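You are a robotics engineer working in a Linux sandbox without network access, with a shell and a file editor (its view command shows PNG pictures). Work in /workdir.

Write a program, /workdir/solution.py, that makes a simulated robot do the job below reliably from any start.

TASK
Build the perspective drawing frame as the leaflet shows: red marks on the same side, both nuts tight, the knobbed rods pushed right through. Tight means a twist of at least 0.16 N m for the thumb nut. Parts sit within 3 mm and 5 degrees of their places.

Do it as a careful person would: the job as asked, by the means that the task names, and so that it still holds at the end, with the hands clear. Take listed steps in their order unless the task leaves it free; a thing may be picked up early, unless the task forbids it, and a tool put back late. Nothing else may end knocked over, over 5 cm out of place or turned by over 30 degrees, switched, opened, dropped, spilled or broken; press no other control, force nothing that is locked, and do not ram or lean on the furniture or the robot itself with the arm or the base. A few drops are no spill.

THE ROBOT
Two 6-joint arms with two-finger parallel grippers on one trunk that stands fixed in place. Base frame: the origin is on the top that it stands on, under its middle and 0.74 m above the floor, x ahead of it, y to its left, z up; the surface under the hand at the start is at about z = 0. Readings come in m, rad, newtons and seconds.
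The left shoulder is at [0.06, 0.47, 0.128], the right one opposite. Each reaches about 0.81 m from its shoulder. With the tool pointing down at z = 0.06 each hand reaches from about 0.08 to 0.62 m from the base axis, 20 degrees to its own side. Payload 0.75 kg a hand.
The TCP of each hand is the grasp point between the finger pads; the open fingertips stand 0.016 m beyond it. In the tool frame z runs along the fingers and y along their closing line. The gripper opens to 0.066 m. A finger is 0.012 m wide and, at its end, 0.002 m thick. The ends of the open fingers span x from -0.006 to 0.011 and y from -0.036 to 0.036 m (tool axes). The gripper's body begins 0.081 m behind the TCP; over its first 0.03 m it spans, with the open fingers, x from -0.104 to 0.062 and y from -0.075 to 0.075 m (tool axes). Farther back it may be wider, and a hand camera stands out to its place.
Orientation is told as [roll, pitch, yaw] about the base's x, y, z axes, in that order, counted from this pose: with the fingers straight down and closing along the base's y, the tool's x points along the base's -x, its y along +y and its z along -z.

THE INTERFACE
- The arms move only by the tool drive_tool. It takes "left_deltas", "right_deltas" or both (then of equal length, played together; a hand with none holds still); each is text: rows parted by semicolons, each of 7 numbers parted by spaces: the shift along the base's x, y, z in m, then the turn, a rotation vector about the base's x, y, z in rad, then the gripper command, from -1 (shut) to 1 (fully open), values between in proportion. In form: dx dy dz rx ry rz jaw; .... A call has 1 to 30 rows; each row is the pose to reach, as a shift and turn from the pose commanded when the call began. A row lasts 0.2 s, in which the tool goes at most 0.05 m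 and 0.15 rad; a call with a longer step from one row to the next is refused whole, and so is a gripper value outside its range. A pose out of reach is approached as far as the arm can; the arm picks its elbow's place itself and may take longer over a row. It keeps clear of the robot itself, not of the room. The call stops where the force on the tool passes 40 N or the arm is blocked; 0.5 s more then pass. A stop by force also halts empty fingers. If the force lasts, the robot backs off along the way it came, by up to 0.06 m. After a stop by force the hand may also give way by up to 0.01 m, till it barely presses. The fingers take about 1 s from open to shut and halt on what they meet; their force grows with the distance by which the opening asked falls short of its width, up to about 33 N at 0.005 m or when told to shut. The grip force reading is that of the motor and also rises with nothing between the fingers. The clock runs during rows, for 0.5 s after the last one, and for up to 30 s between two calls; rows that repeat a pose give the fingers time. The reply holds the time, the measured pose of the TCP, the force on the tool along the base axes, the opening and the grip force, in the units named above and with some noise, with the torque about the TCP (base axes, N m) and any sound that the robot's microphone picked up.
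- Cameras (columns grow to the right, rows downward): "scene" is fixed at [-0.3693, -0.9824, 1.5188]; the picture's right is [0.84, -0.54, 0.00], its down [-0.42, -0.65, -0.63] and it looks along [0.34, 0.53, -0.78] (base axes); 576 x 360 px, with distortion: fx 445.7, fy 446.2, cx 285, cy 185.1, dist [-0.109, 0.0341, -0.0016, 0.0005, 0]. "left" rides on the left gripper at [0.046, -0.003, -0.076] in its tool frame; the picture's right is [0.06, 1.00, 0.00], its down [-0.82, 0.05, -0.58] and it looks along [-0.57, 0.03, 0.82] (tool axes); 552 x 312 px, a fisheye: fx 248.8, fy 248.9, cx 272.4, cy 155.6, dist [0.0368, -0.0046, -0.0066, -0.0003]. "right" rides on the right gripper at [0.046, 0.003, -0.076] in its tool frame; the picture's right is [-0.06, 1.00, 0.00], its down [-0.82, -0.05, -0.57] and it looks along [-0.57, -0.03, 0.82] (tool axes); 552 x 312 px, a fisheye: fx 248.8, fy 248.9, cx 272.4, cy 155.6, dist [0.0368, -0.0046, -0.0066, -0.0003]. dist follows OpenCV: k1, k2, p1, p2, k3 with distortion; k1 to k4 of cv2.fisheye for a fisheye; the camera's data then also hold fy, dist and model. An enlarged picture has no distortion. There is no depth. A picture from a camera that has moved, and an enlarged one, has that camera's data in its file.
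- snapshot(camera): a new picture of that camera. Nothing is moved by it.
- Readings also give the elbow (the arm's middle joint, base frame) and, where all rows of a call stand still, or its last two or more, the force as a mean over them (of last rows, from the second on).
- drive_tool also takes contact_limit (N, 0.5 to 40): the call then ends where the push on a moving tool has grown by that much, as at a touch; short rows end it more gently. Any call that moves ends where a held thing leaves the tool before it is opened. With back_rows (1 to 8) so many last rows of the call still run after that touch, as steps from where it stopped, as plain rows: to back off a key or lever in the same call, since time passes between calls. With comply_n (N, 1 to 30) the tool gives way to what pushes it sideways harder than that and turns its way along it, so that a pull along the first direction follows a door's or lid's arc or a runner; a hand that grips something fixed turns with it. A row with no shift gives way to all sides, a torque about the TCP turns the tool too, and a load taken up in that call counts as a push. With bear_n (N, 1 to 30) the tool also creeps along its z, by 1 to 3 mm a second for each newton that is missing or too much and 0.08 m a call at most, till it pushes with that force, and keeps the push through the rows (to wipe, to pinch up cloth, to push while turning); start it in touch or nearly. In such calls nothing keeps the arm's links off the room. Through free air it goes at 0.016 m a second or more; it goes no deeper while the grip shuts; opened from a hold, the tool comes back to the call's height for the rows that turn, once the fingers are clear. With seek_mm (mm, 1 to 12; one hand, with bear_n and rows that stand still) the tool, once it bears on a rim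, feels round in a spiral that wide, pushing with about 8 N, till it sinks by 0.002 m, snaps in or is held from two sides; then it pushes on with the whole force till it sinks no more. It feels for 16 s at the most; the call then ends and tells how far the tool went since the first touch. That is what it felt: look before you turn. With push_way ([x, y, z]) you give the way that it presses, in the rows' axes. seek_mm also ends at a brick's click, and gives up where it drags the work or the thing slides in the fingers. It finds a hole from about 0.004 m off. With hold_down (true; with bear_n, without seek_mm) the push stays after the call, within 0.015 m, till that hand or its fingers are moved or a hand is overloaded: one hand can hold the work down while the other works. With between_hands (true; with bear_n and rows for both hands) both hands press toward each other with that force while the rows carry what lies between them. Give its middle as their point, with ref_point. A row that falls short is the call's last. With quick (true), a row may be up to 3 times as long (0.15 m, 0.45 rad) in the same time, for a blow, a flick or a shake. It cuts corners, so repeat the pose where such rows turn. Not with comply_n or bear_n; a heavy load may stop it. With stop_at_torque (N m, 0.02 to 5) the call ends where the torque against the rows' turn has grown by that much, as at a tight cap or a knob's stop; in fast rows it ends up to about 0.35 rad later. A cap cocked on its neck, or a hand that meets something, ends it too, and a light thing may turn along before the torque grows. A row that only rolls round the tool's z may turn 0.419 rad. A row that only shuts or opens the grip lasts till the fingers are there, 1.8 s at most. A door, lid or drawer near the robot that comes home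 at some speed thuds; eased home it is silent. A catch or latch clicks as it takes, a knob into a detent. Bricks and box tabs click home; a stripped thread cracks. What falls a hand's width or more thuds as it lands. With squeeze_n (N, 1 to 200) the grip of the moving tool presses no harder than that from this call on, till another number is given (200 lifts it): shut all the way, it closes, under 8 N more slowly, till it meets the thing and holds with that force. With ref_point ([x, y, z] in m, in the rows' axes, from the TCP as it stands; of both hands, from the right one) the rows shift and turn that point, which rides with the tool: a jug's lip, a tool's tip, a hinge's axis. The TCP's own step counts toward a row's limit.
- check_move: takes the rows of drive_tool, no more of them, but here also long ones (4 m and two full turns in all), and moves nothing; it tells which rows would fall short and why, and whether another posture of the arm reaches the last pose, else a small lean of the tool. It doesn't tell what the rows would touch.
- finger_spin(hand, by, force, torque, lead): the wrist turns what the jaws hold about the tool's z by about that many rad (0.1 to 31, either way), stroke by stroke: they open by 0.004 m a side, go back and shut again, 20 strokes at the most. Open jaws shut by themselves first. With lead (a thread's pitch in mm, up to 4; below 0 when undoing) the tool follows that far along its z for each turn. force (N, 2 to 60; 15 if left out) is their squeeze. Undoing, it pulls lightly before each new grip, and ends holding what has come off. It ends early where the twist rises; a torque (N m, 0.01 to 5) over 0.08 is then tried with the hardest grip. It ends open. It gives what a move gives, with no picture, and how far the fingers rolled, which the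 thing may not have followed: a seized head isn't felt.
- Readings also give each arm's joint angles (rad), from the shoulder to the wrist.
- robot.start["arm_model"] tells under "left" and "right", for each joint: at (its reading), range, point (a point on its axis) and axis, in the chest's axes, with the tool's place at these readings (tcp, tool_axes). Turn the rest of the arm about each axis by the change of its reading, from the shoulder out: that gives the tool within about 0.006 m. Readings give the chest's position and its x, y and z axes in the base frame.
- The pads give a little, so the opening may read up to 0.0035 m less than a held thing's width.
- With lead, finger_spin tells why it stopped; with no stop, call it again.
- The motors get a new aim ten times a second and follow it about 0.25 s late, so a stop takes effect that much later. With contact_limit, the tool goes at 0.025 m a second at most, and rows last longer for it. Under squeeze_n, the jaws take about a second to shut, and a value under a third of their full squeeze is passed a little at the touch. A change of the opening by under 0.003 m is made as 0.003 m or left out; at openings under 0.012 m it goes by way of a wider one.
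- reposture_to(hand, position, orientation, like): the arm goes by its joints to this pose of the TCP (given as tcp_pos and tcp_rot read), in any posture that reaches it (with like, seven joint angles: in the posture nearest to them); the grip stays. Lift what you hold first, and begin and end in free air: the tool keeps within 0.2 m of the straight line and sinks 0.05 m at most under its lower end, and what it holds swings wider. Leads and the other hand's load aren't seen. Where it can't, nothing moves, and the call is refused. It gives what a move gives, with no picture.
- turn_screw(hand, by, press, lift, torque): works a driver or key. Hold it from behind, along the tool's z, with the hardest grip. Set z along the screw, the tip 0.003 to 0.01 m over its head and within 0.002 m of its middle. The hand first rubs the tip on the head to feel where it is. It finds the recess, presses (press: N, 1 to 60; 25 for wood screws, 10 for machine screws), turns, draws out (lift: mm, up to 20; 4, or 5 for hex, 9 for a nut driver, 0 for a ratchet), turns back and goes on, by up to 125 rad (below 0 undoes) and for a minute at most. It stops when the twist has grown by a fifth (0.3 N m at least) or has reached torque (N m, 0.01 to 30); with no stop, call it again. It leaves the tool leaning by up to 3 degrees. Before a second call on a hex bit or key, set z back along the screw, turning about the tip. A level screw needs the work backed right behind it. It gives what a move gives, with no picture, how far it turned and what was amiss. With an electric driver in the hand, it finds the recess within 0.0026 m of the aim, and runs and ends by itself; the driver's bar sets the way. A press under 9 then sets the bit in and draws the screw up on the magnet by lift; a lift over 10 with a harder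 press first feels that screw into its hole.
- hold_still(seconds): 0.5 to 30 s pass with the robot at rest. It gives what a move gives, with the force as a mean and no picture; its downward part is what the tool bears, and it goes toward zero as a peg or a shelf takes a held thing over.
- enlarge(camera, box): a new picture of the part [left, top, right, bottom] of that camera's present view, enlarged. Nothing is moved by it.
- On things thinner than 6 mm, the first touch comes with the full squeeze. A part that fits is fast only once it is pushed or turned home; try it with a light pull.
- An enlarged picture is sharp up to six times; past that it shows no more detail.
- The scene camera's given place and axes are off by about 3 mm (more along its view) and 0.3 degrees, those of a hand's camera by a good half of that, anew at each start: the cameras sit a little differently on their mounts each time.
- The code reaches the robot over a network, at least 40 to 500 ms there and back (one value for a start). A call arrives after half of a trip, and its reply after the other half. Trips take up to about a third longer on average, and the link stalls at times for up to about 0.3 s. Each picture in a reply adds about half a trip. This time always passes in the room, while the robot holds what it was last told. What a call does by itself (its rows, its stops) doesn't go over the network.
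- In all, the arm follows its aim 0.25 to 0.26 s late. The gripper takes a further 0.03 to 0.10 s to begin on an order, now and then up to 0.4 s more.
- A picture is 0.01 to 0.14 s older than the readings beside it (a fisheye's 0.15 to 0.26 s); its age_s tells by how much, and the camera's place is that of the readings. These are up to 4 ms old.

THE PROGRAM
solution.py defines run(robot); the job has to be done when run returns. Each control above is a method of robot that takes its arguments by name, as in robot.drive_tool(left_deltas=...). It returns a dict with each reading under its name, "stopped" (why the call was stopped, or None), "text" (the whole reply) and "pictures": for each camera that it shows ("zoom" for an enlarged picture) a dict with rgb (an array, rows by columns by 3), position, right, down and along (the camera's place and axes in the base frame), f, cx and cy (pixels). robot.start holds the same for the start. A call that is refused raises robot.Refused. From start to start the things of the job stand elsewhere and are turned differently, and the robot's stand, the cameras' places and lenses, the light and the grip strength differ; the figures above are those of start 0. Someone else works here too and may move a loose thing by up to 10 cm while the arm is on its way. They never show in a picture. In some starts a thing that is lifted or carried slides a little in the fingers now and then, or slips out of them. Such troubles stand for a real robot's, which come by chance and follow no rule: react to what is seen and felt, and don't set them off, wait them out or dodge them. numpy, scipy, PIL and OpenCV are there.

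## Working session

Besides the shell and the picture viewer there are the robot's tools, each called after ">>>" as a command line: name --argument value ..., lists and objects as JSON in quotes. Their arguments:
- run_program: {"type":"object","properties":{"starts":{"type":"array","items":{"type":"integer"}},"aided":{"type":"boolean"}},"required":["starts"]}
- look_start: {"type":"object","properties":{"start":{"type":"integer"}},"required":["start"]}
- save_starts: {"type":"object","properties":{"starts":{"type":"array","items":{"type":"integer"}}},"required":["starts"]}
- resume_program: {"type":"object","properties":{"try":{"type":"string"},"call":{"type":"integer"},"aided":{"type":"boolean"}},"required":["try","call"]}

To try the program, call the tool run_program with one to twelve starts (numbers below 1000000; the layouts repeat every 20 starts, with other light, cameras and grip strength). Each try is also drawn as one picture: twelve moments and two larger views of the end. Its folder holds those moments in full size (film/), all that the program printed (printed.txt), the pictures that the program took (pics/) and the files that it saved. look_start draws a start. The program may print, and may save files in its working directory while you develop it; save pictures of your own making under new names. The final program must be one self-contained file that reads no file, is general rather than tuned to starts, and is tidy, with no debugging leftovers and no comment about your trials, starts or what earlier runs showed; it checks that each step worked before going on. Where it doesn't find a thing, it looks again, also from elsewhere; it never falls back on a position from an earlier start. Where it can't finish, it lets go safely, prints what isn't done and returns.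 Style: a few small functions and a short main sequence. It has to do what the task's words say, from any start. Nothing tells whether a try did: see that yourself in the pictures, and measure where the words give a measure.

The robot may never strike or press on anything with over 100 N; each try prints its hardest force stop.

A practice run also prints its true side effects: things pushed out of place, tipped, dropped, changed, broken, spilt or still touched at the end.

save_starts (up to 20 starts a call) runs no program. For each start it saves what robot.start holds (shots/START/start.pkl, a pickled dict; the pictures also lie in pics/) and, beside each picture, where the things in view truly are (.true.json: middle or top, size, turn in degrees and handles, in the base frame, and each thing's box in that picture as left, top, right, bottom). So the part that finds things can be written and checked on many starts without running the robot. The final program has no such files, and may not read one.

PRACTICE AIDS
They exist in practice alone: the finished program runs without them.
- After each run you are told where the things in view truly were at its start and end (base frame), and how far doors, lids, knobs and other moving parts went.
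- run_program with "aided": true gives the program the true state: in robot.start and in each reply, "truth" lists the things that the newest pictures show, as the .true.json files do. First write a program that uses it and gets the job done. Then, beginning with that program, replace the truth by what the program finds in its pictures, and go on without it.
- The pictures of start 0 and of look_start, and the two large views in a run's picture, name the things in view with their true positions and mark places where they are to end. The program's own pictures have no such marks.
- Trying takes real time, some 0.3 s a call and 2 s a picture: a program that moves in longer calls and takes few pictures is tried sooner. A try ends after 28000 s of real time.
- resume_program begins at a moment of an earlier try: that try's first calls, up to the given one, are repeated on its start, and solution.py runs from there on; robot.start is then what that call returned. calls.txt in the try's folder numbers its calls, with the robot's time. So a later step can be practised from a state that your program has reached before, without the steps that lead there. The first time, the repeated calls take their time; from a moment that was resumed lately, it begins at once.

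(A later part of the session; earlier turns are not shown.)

View /workdir/v/seq463.png

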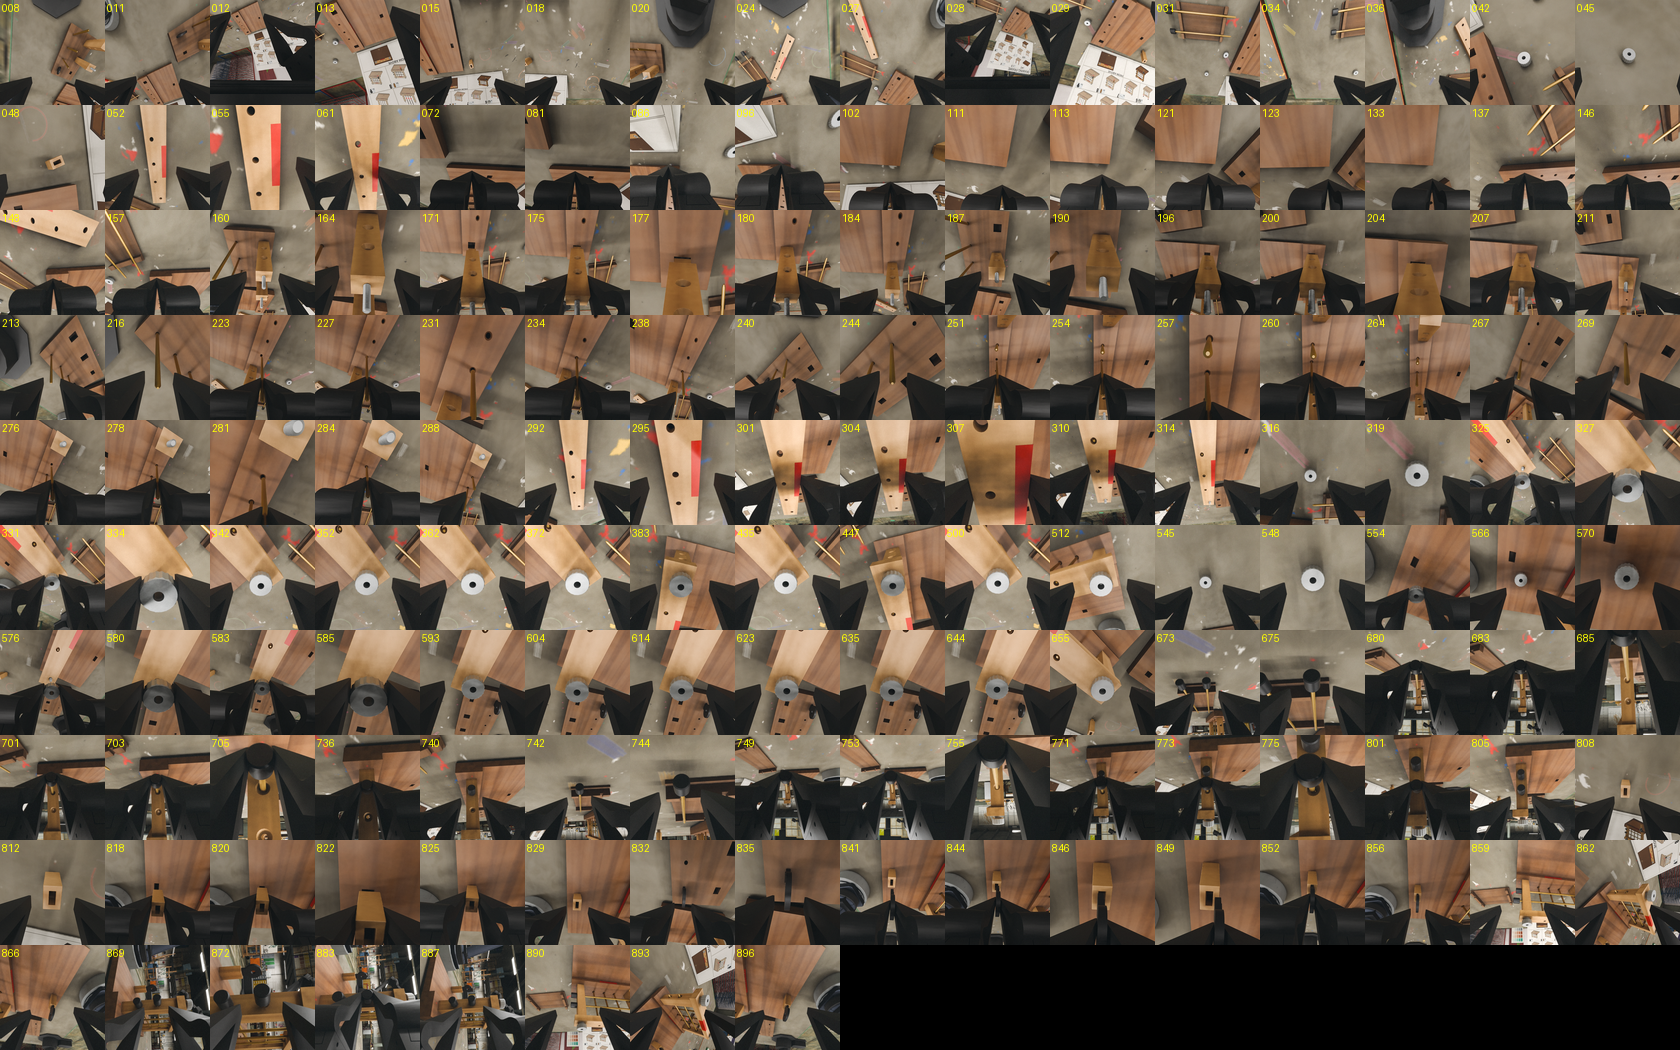

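View /workdir/v/seq454.png

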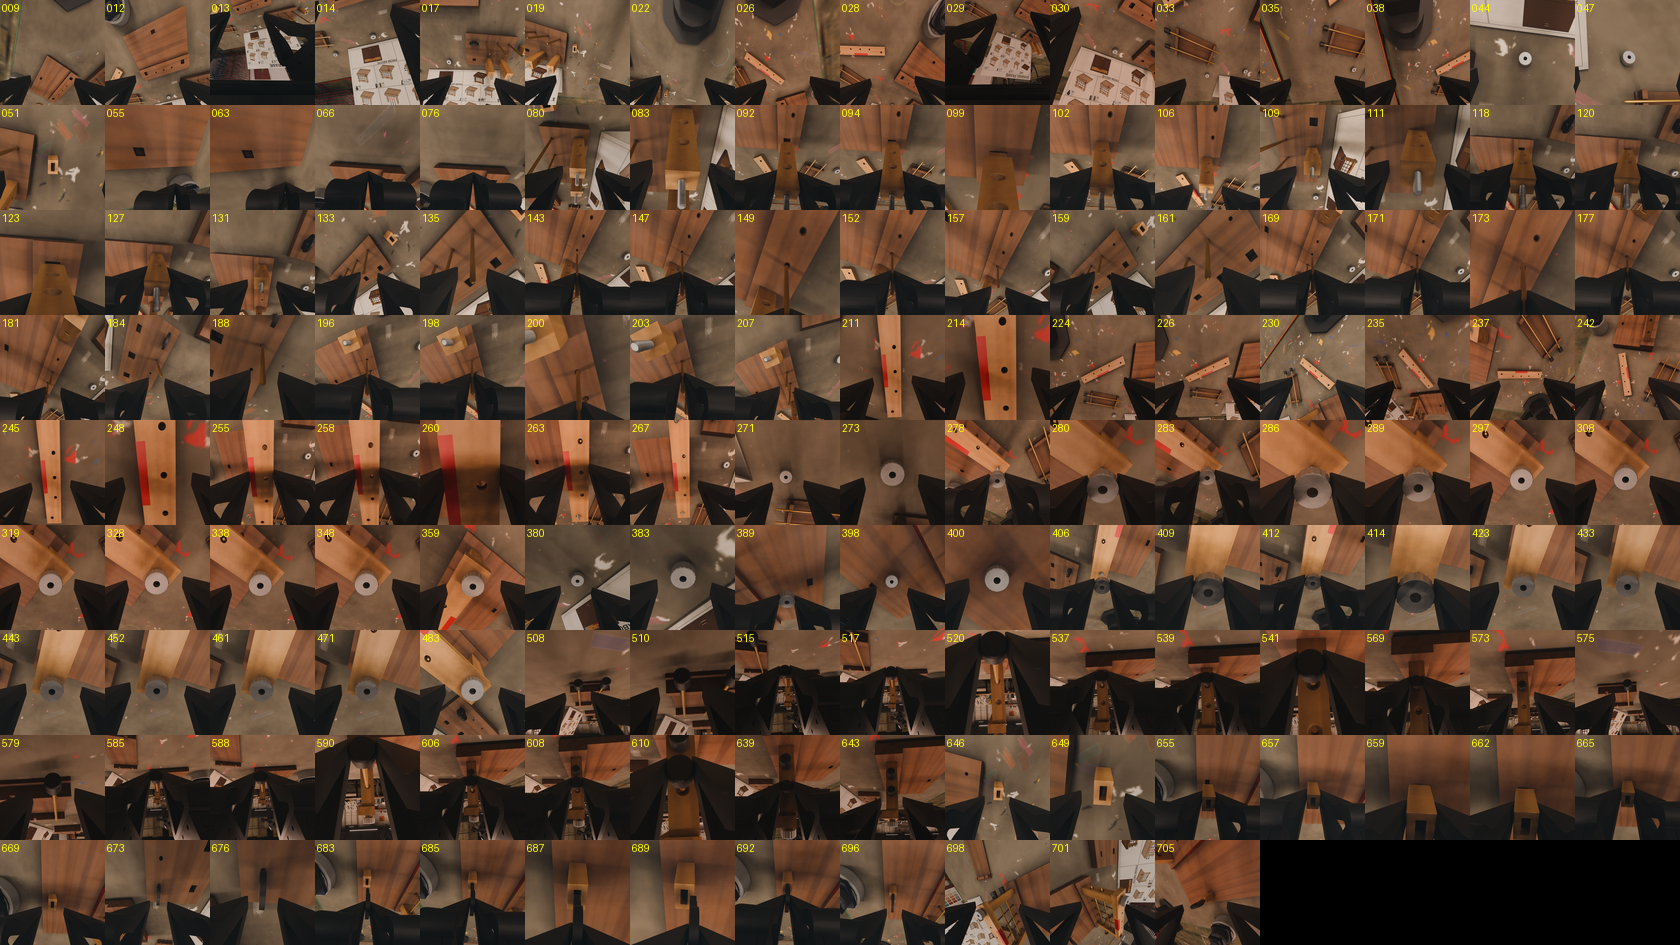

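View /workdir/v/seq455.png

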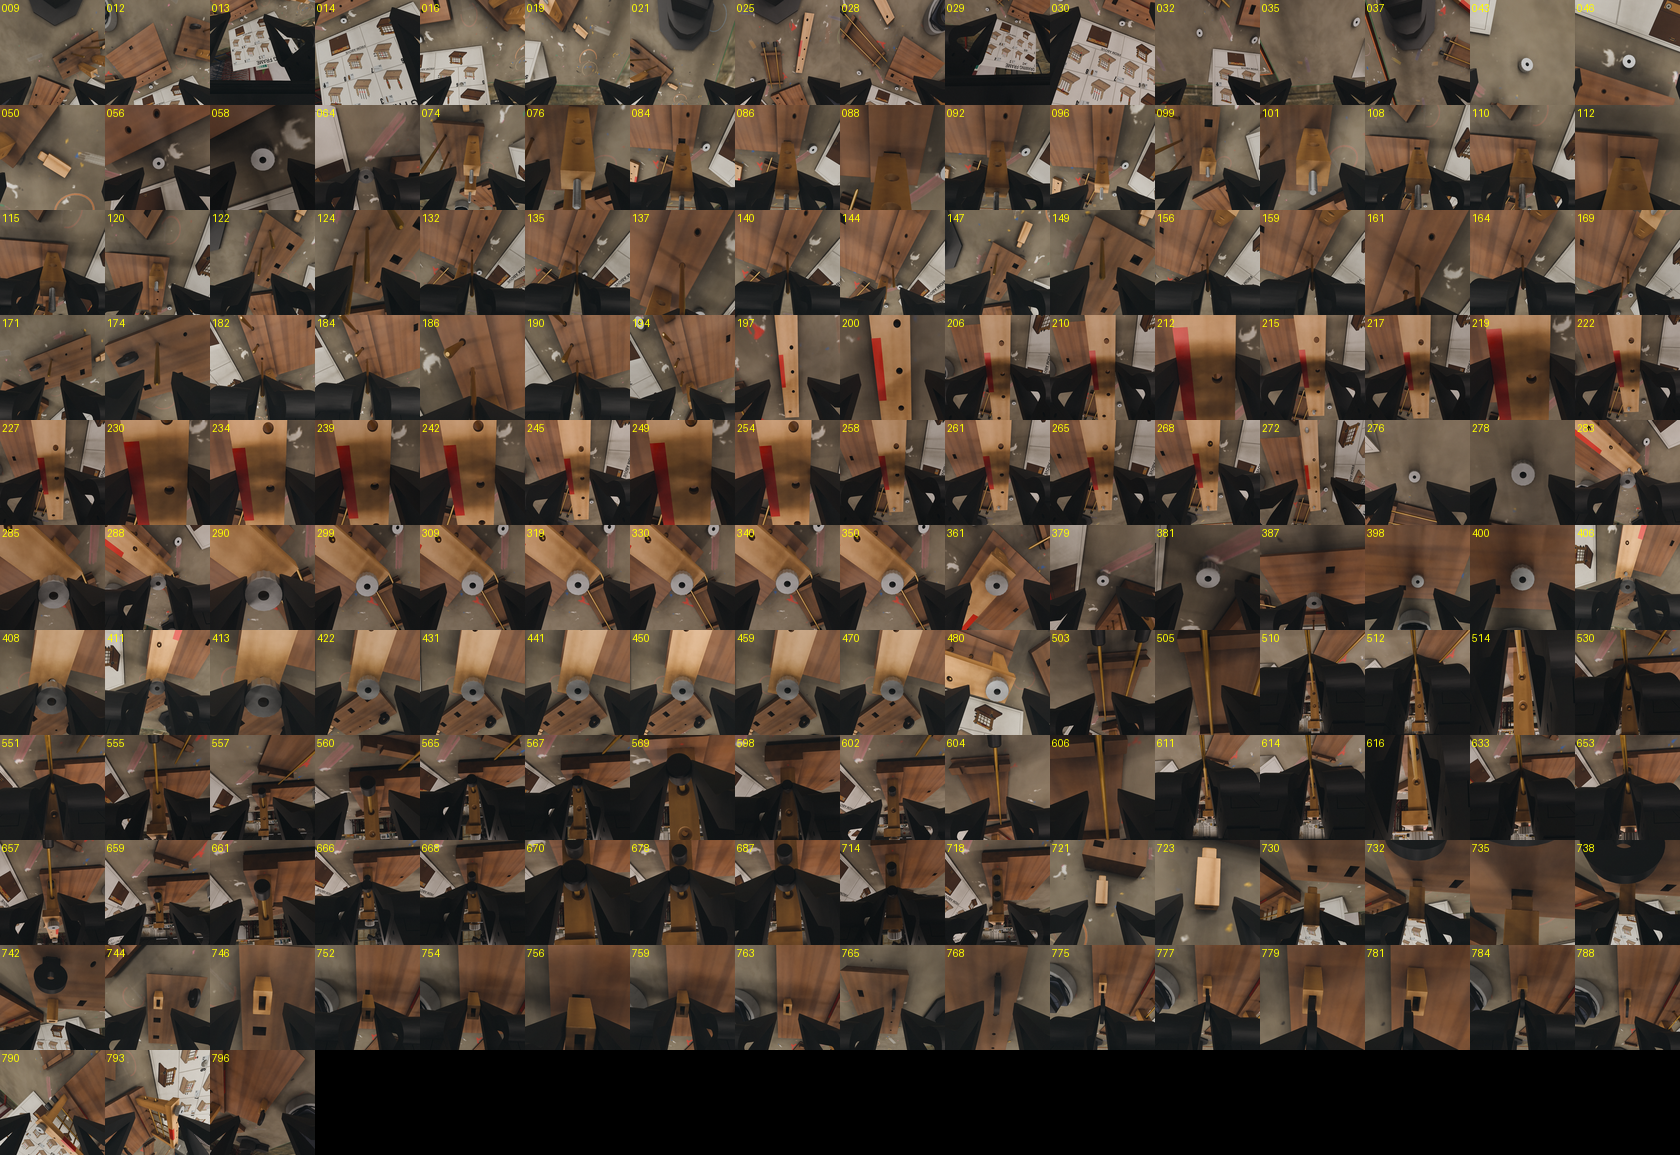

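View /workdir/v/seq457.png

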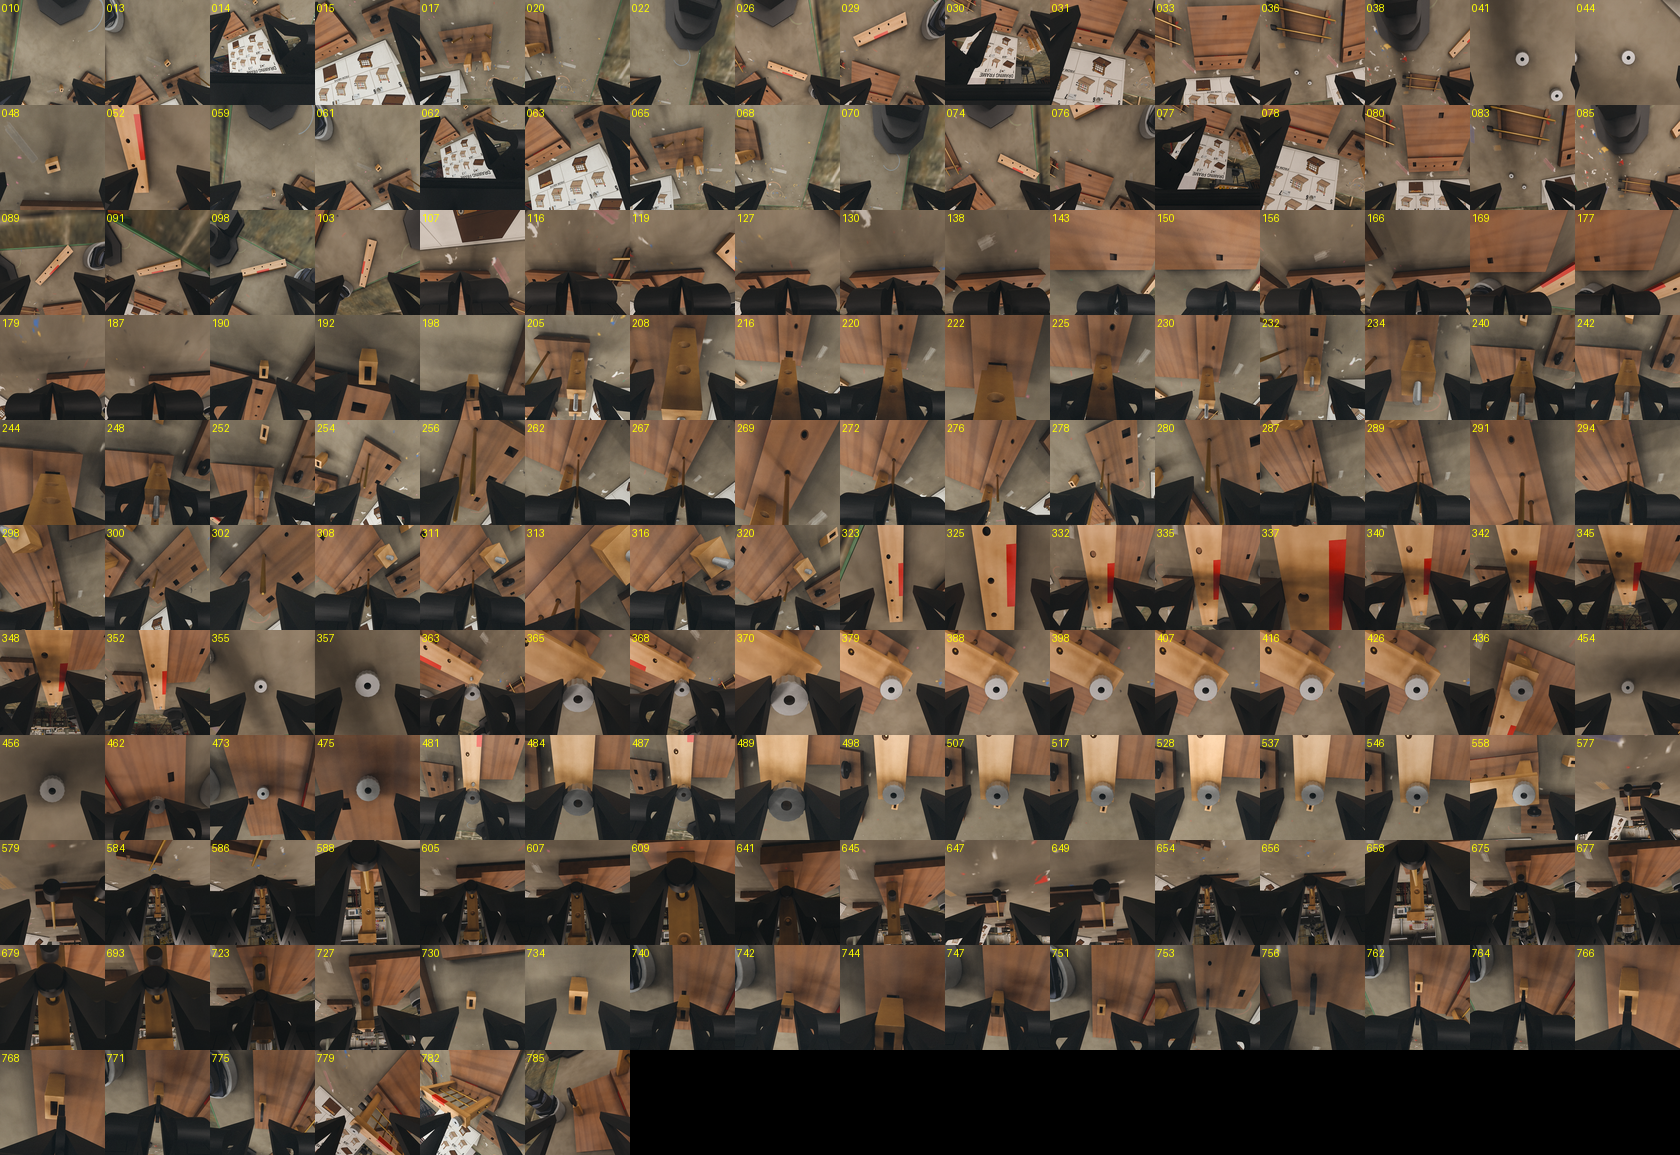

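View /workdir/v/seq458.png

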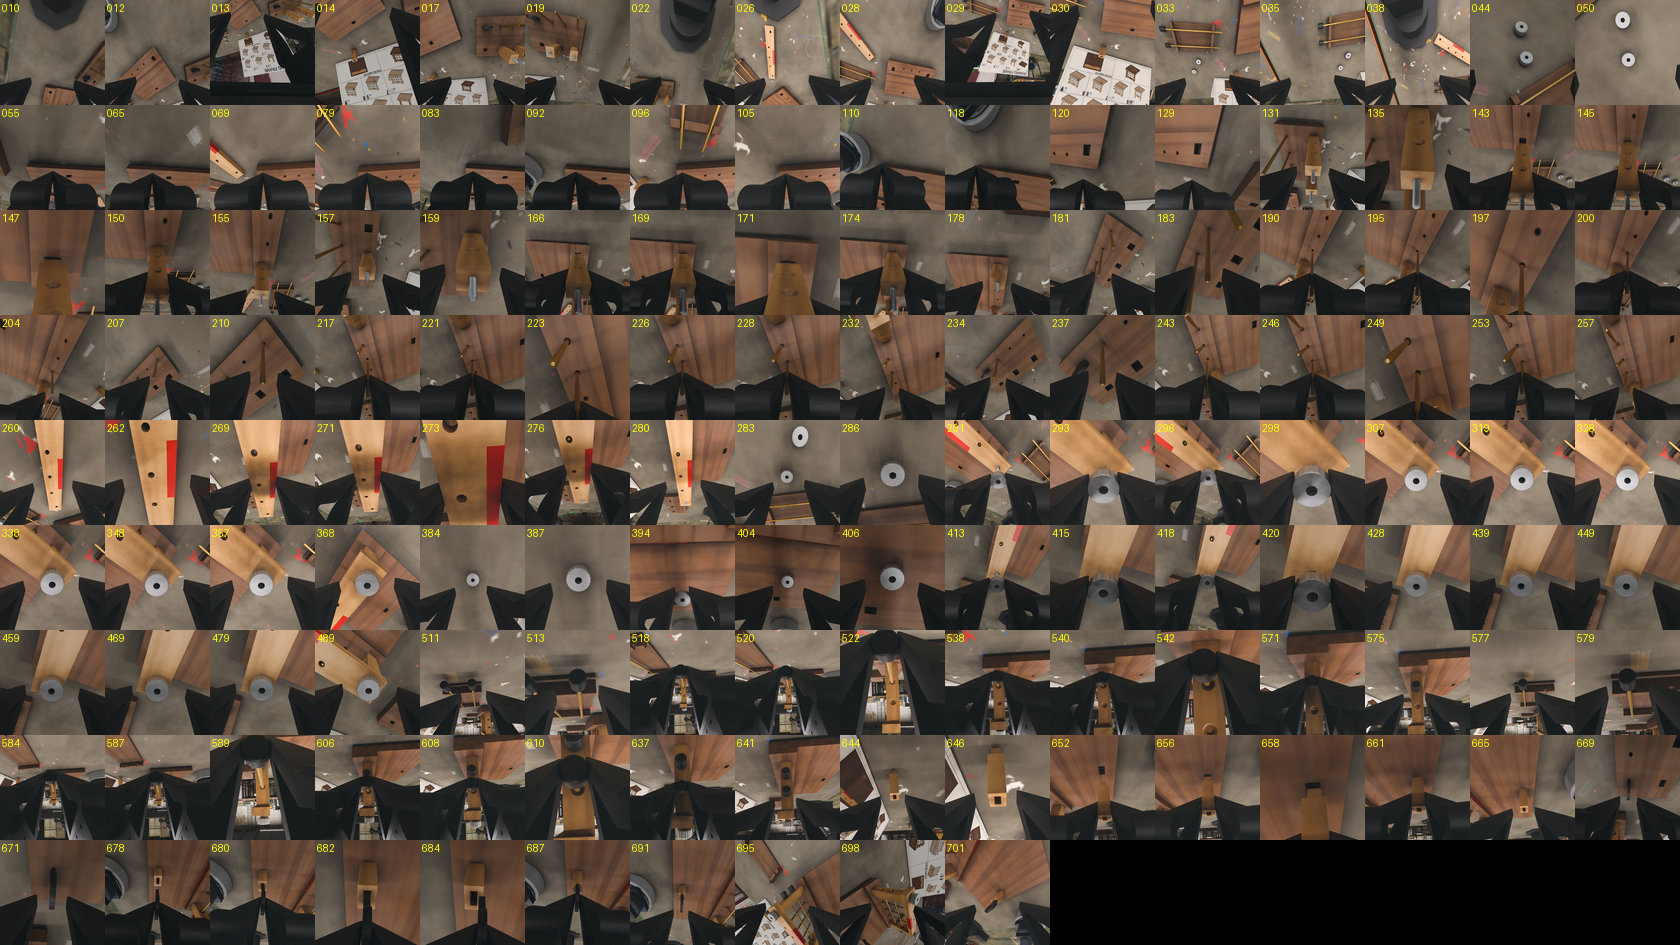

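View /workdir/v/seq459.png

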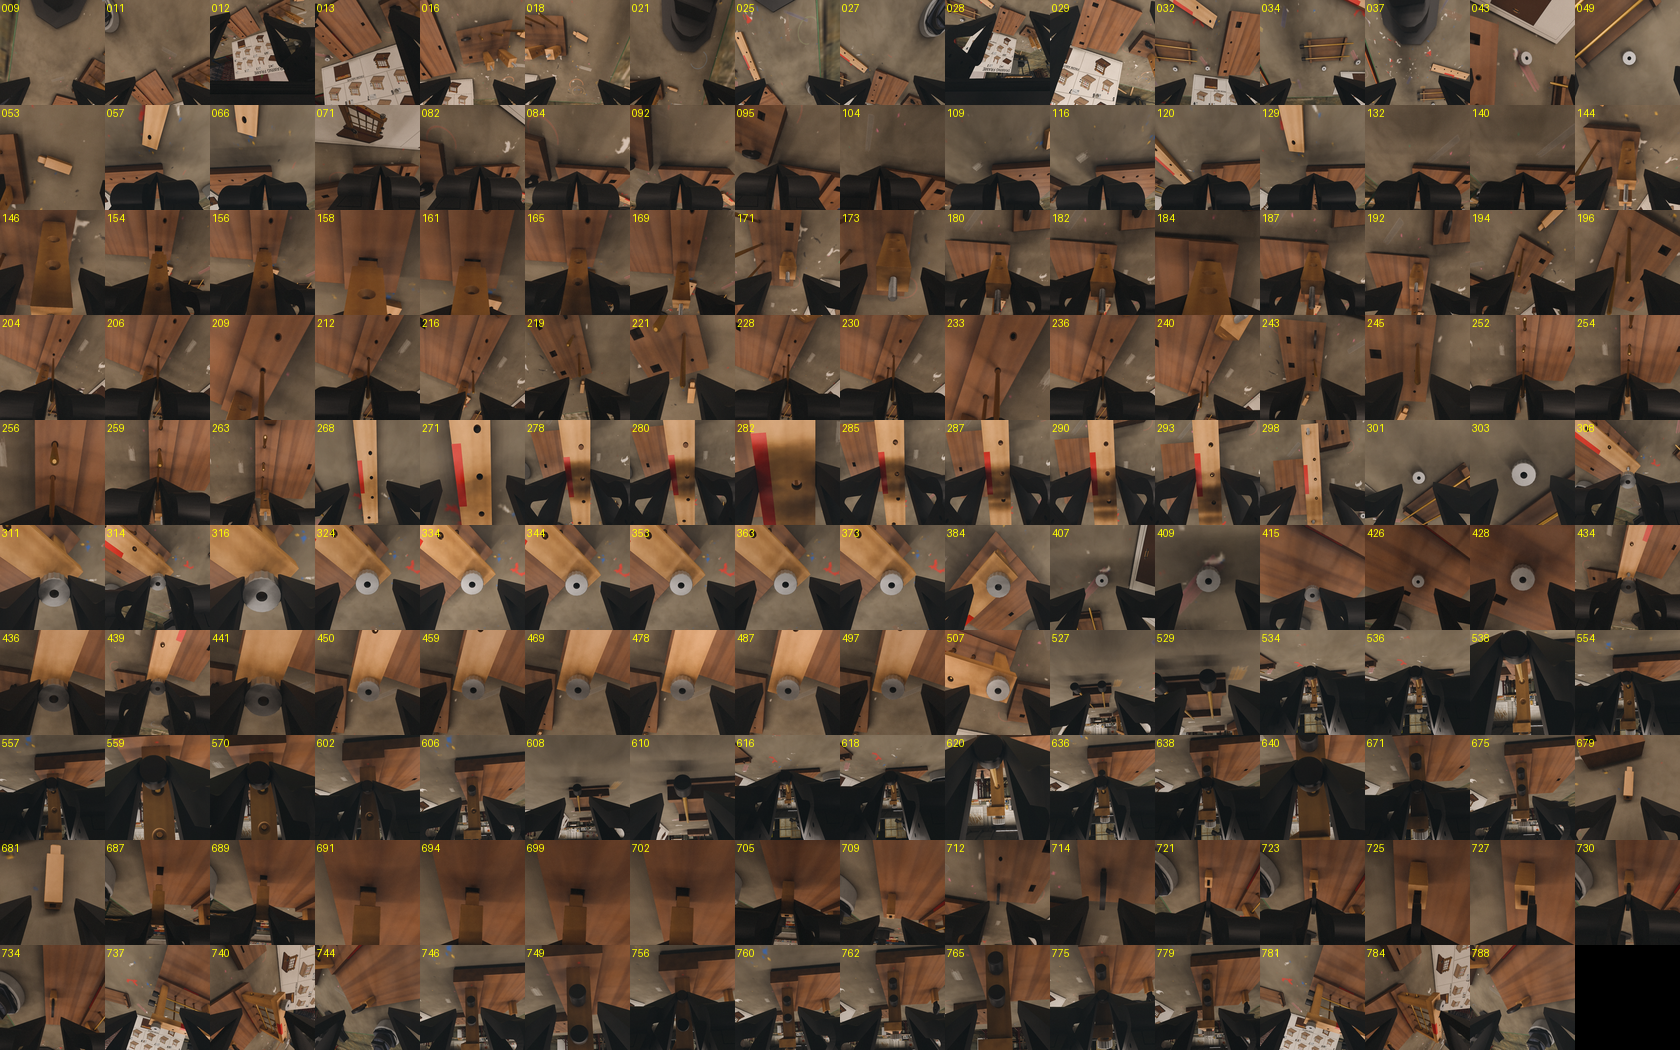

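View /workdir/v/seq460.png

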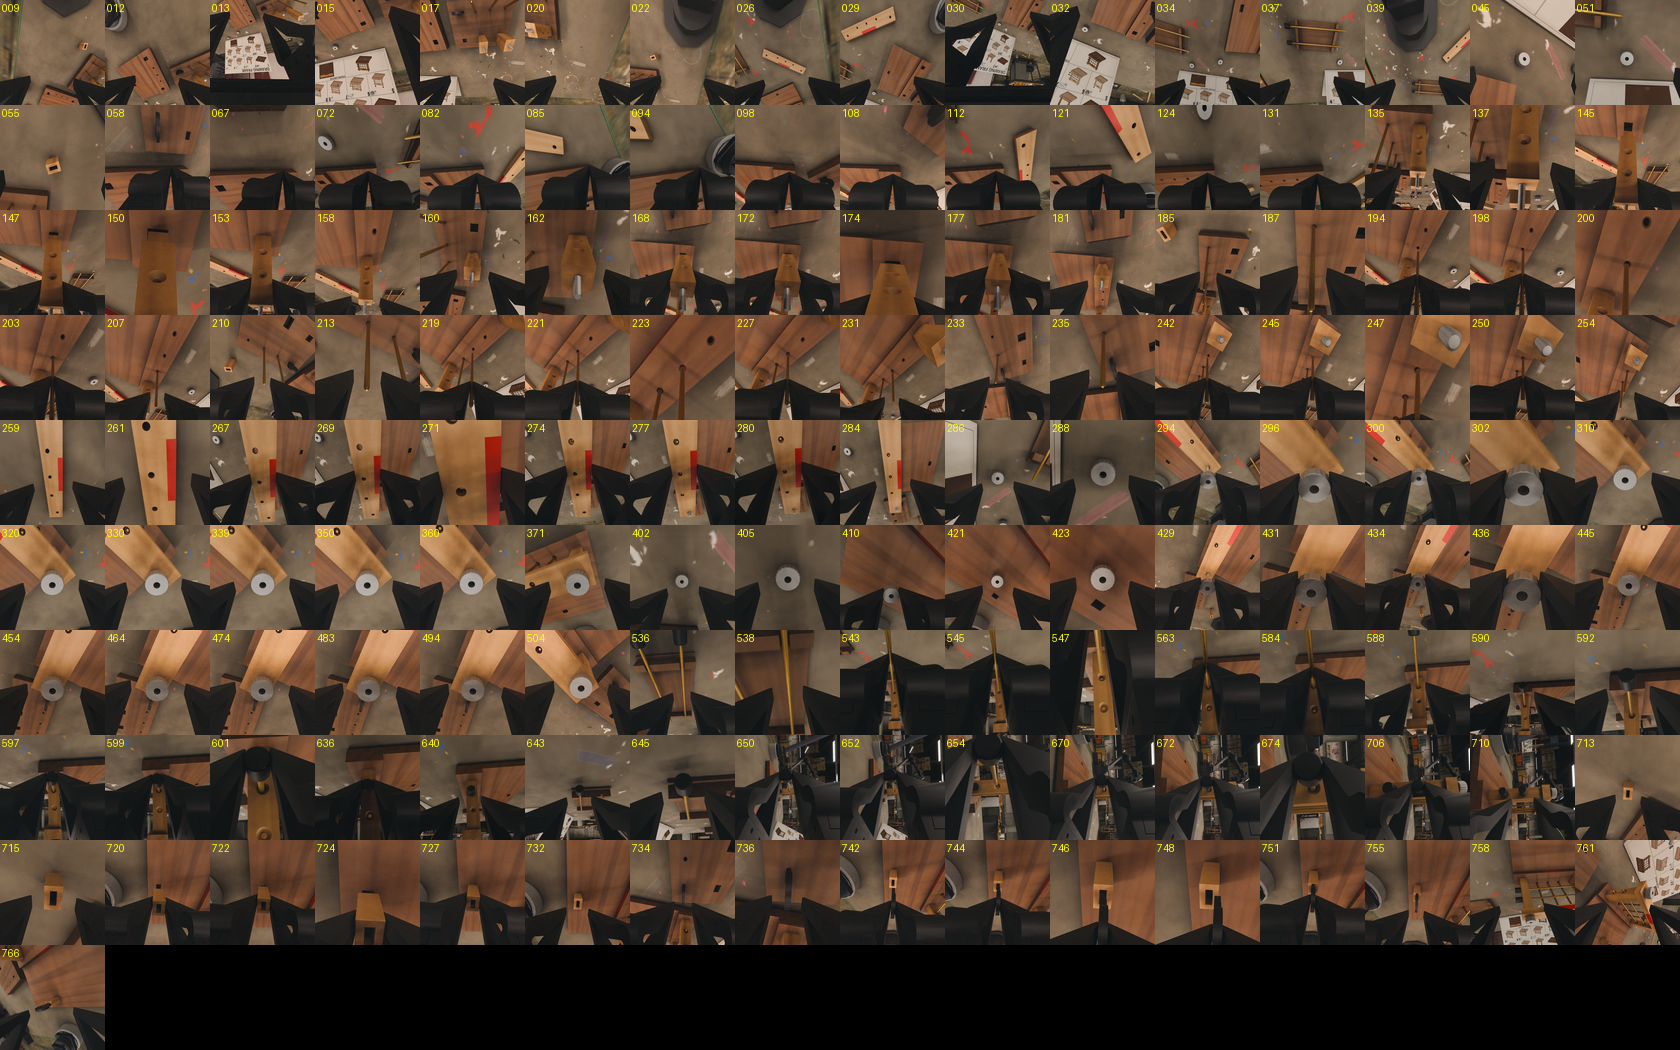

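View /workdir/v/seq461.png

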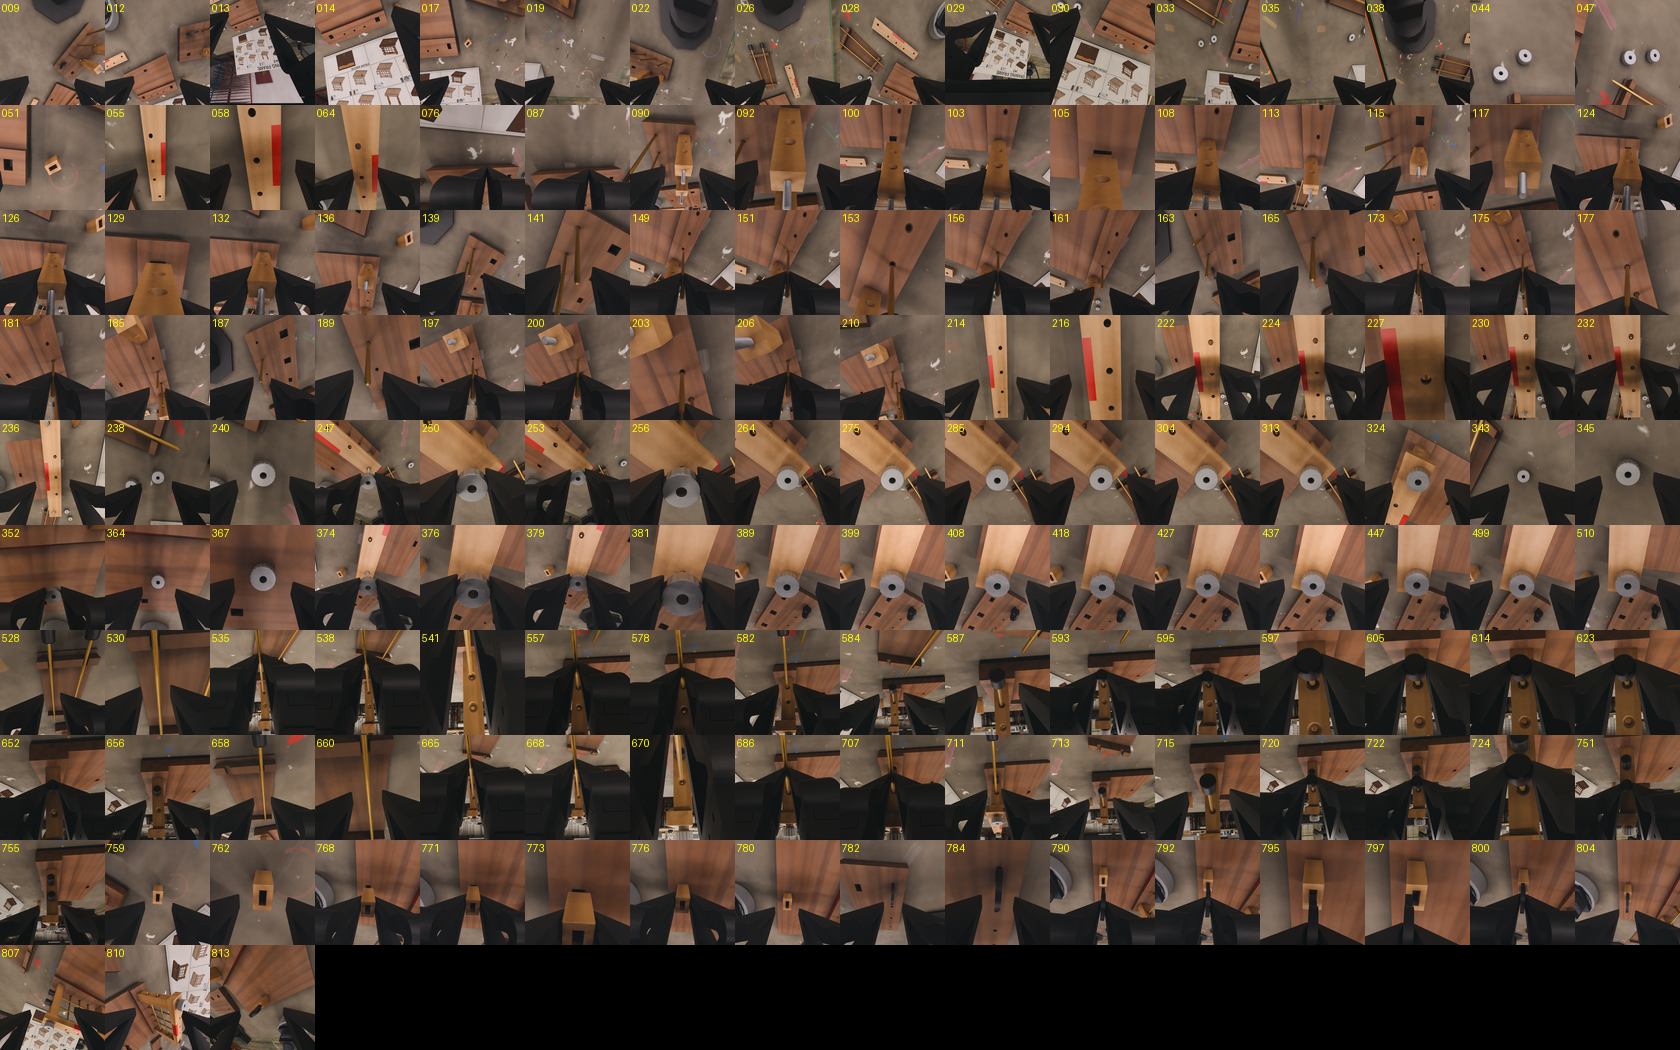

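View /workdir/v/seq462.png

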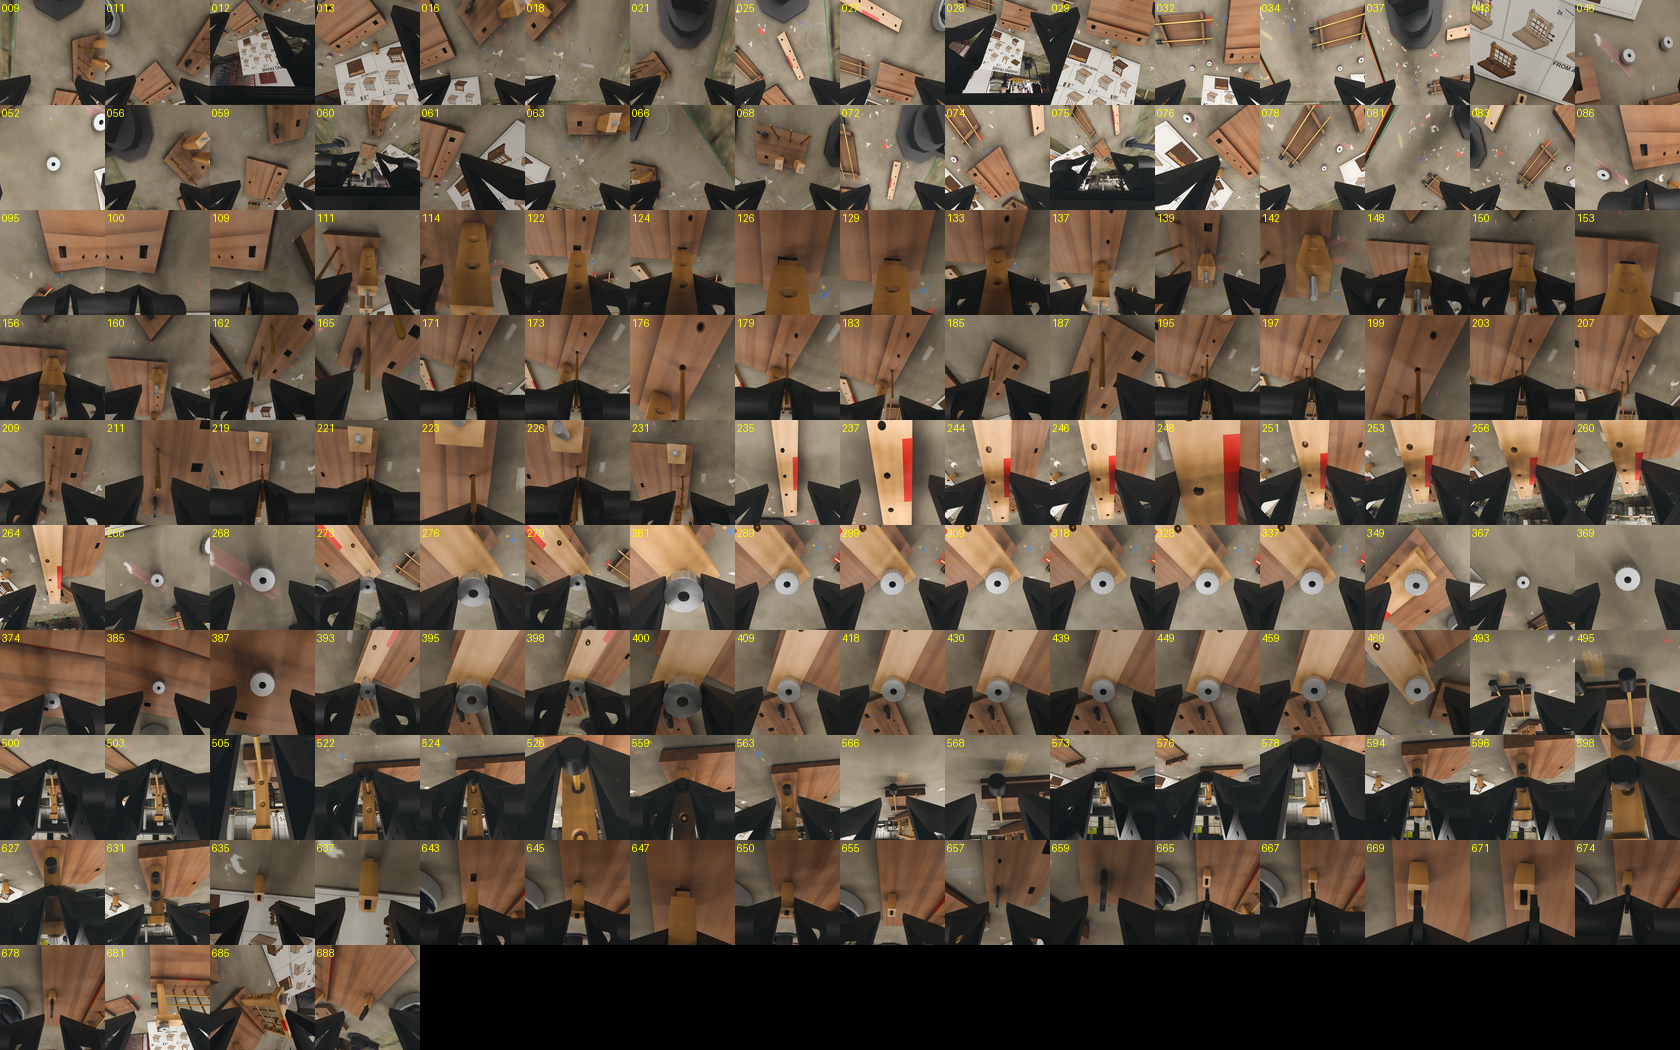

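```bash
cd /workdir; grep -n "def tighten" -B2 -A75 solution.py | cut -c1-150; grep -n "TIGHT\|TWIST" solution.py | head
```

```text
2223-        arm.follow(arm.line(arm.hand.T, shift(-Z * PITCH) @ arm.hand.T, 0.008), self.push(1))
2224-
2225:    def tighten(self):
2226-        """Turn on in small steps till the twist is ample or the knurl slips; gives the twist on the nut."""
2227-        arm, felt, narrowest, twist = self.arm, [0, 0], self.arm.opening, 0
2228-        while len(felt) < 45 and twist < AMPLE and arm.opening < narrowest + 0.8 * MM:
2229-            if arm.roll(0.035, about=MID_PAD):
2230-                break
2231-            felt, narrowest = felt + [arm.twist], min(narrowest, arm.opening)
2232-            twist = max(twist, EFFICIENCY * (np.mean(felt[-3:]) - np.mean(arm.idle_twists)))
2233-        return twist
2234-
2235-    def finish(self):
2236-        """Spin the nut down with a light grip, and tighten it with the full one on the same flats of its knurl.
2237-
2238-        A twist that is only just enough is tried for again.
2239-        """
2240-        arm, twists = self.arm, []
2241-        arm.grip(0, squeeze_n=LIGHT_GRIP)
2242-        for _ in range(14):
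2243-            first = arm.rolled
2244-            seated = arm.roll(WRIST_ROLL - first, 0.25, stop_at_torque=0.05)
2245-            self.height = max(self.height - (arm.rolled - first) / (2 * math.pi) * PITCH, 0)
2246-            if seated:
2247-                self.grip_anew(-math.pi * (arm.rolled > 0.5), FULL_GRIP, MID_PAD)
2248-                twists.append(self.tighten())
2249-                if max(twists) > max(AMPLE - 0.025 * len(twists), TIGHT):
2250-                    print(f"A thumb nut is tightened with about {max(twists):.2f} N m.")
2251-                    self.height = 0
2252-                    return self.leave(BACK)
2253-            self.grip_anew(-WRIST_ROLL - arm.rolled, LIGHT_GRIP)
2254-        self.leave(BACK)
2255-        raise Trouble("a nut does not get tight")
2256-
2257-
2258-FITTINGS = {"rod": Planting, "knobbed rod": Threading, "nut": Screwing, "peep sight": Slotting}
2259-
2260-
2261-# ---------------------------------------------------------------- building
2262-
2263-def seat_poses(part, seat):
2264-    return seat.parent.world @ seat.pose @ part.kind.twins
2265-
2266-
2267-def held_plan(world, arm, goals, depth):
2268-    """How the part can be brought to one of the goal poses as it is held."""
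2269-    return plan_carry(world, arm.held, None, goals, depth, [arm], [Hold(inv(arm.held.T), arm.opening + 0.002, 0, 0)])
2270-
2271-
2272-def fit_in(world, arm, seat):
2273-    """Put the held part into the seat."""
2274-    part, carry = arm.held, held_plan(world, arm, seat_poses(arm.held, seat), seat.mouths[0])
2275-    if carry.arm is None:
2276-        raise Trouble(f"the {part.name} cannot be brought to its seat as it is held")
2277-    fitting = FITTINGS.get(part.name, Fitting)(world, arm, seat, part.kind.twins[carry.goal])
2278-    if part.name == "nut":
2279-        fitting.twin = turn(Z * (SIDE[arm.side] * arm.joints_for(fitting.hand_at(0))[5] + WRIST_ROLL)) @ fitting.twin
2280-    part.destination = (seat.parent, seat.pose @ shift(Z * fitting.height))
2281-    world.travel(arm, fitting.hand_at(seat.mouths[0] + HOVER))
2282-    try:
2283-        if not fitting.look(0.6, 1.0):
2284-            raise Trouble(f"the {part.name} or its seat cannot be seen")
2285-        if not fitting.press_home():
2286-            raise Trouble(f"the {part.name} does not go into its seat")
2287-    except Trouble:
2288-        if arm.holding:
2289-            fitting.back_out()
2290-        elif isinstance(fitting, Threading) and fitting.past(seat.mouths[0]):
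2291-            part.destination = (seat.parent, seat.pose @ shift(Z * fitting.short))
2292-        raise
2293-    fitting.finish()
2294-
2295-
2296-def push_home(world, part, seat, halfway=None):
2297-    """Take a new grip on a part that is on its way into its seat, and finish."""
2298-    short = norm(part.T[:3, 3] - seat.pose[:3, 3])
2299-    carry = plan_carry(world, part, part.world, seat_poses(part, seat)[:1], short, ways=part.kind.holds, lift=0)
2300-    if carry.arm is None:
2182:TIGHT, AMPLE, EFFICIENCY = 0.16, 0.23, 0.8
2249:                if max(twists) > max(AMPLE - 0.025 * len(twists), TIGHT):
```

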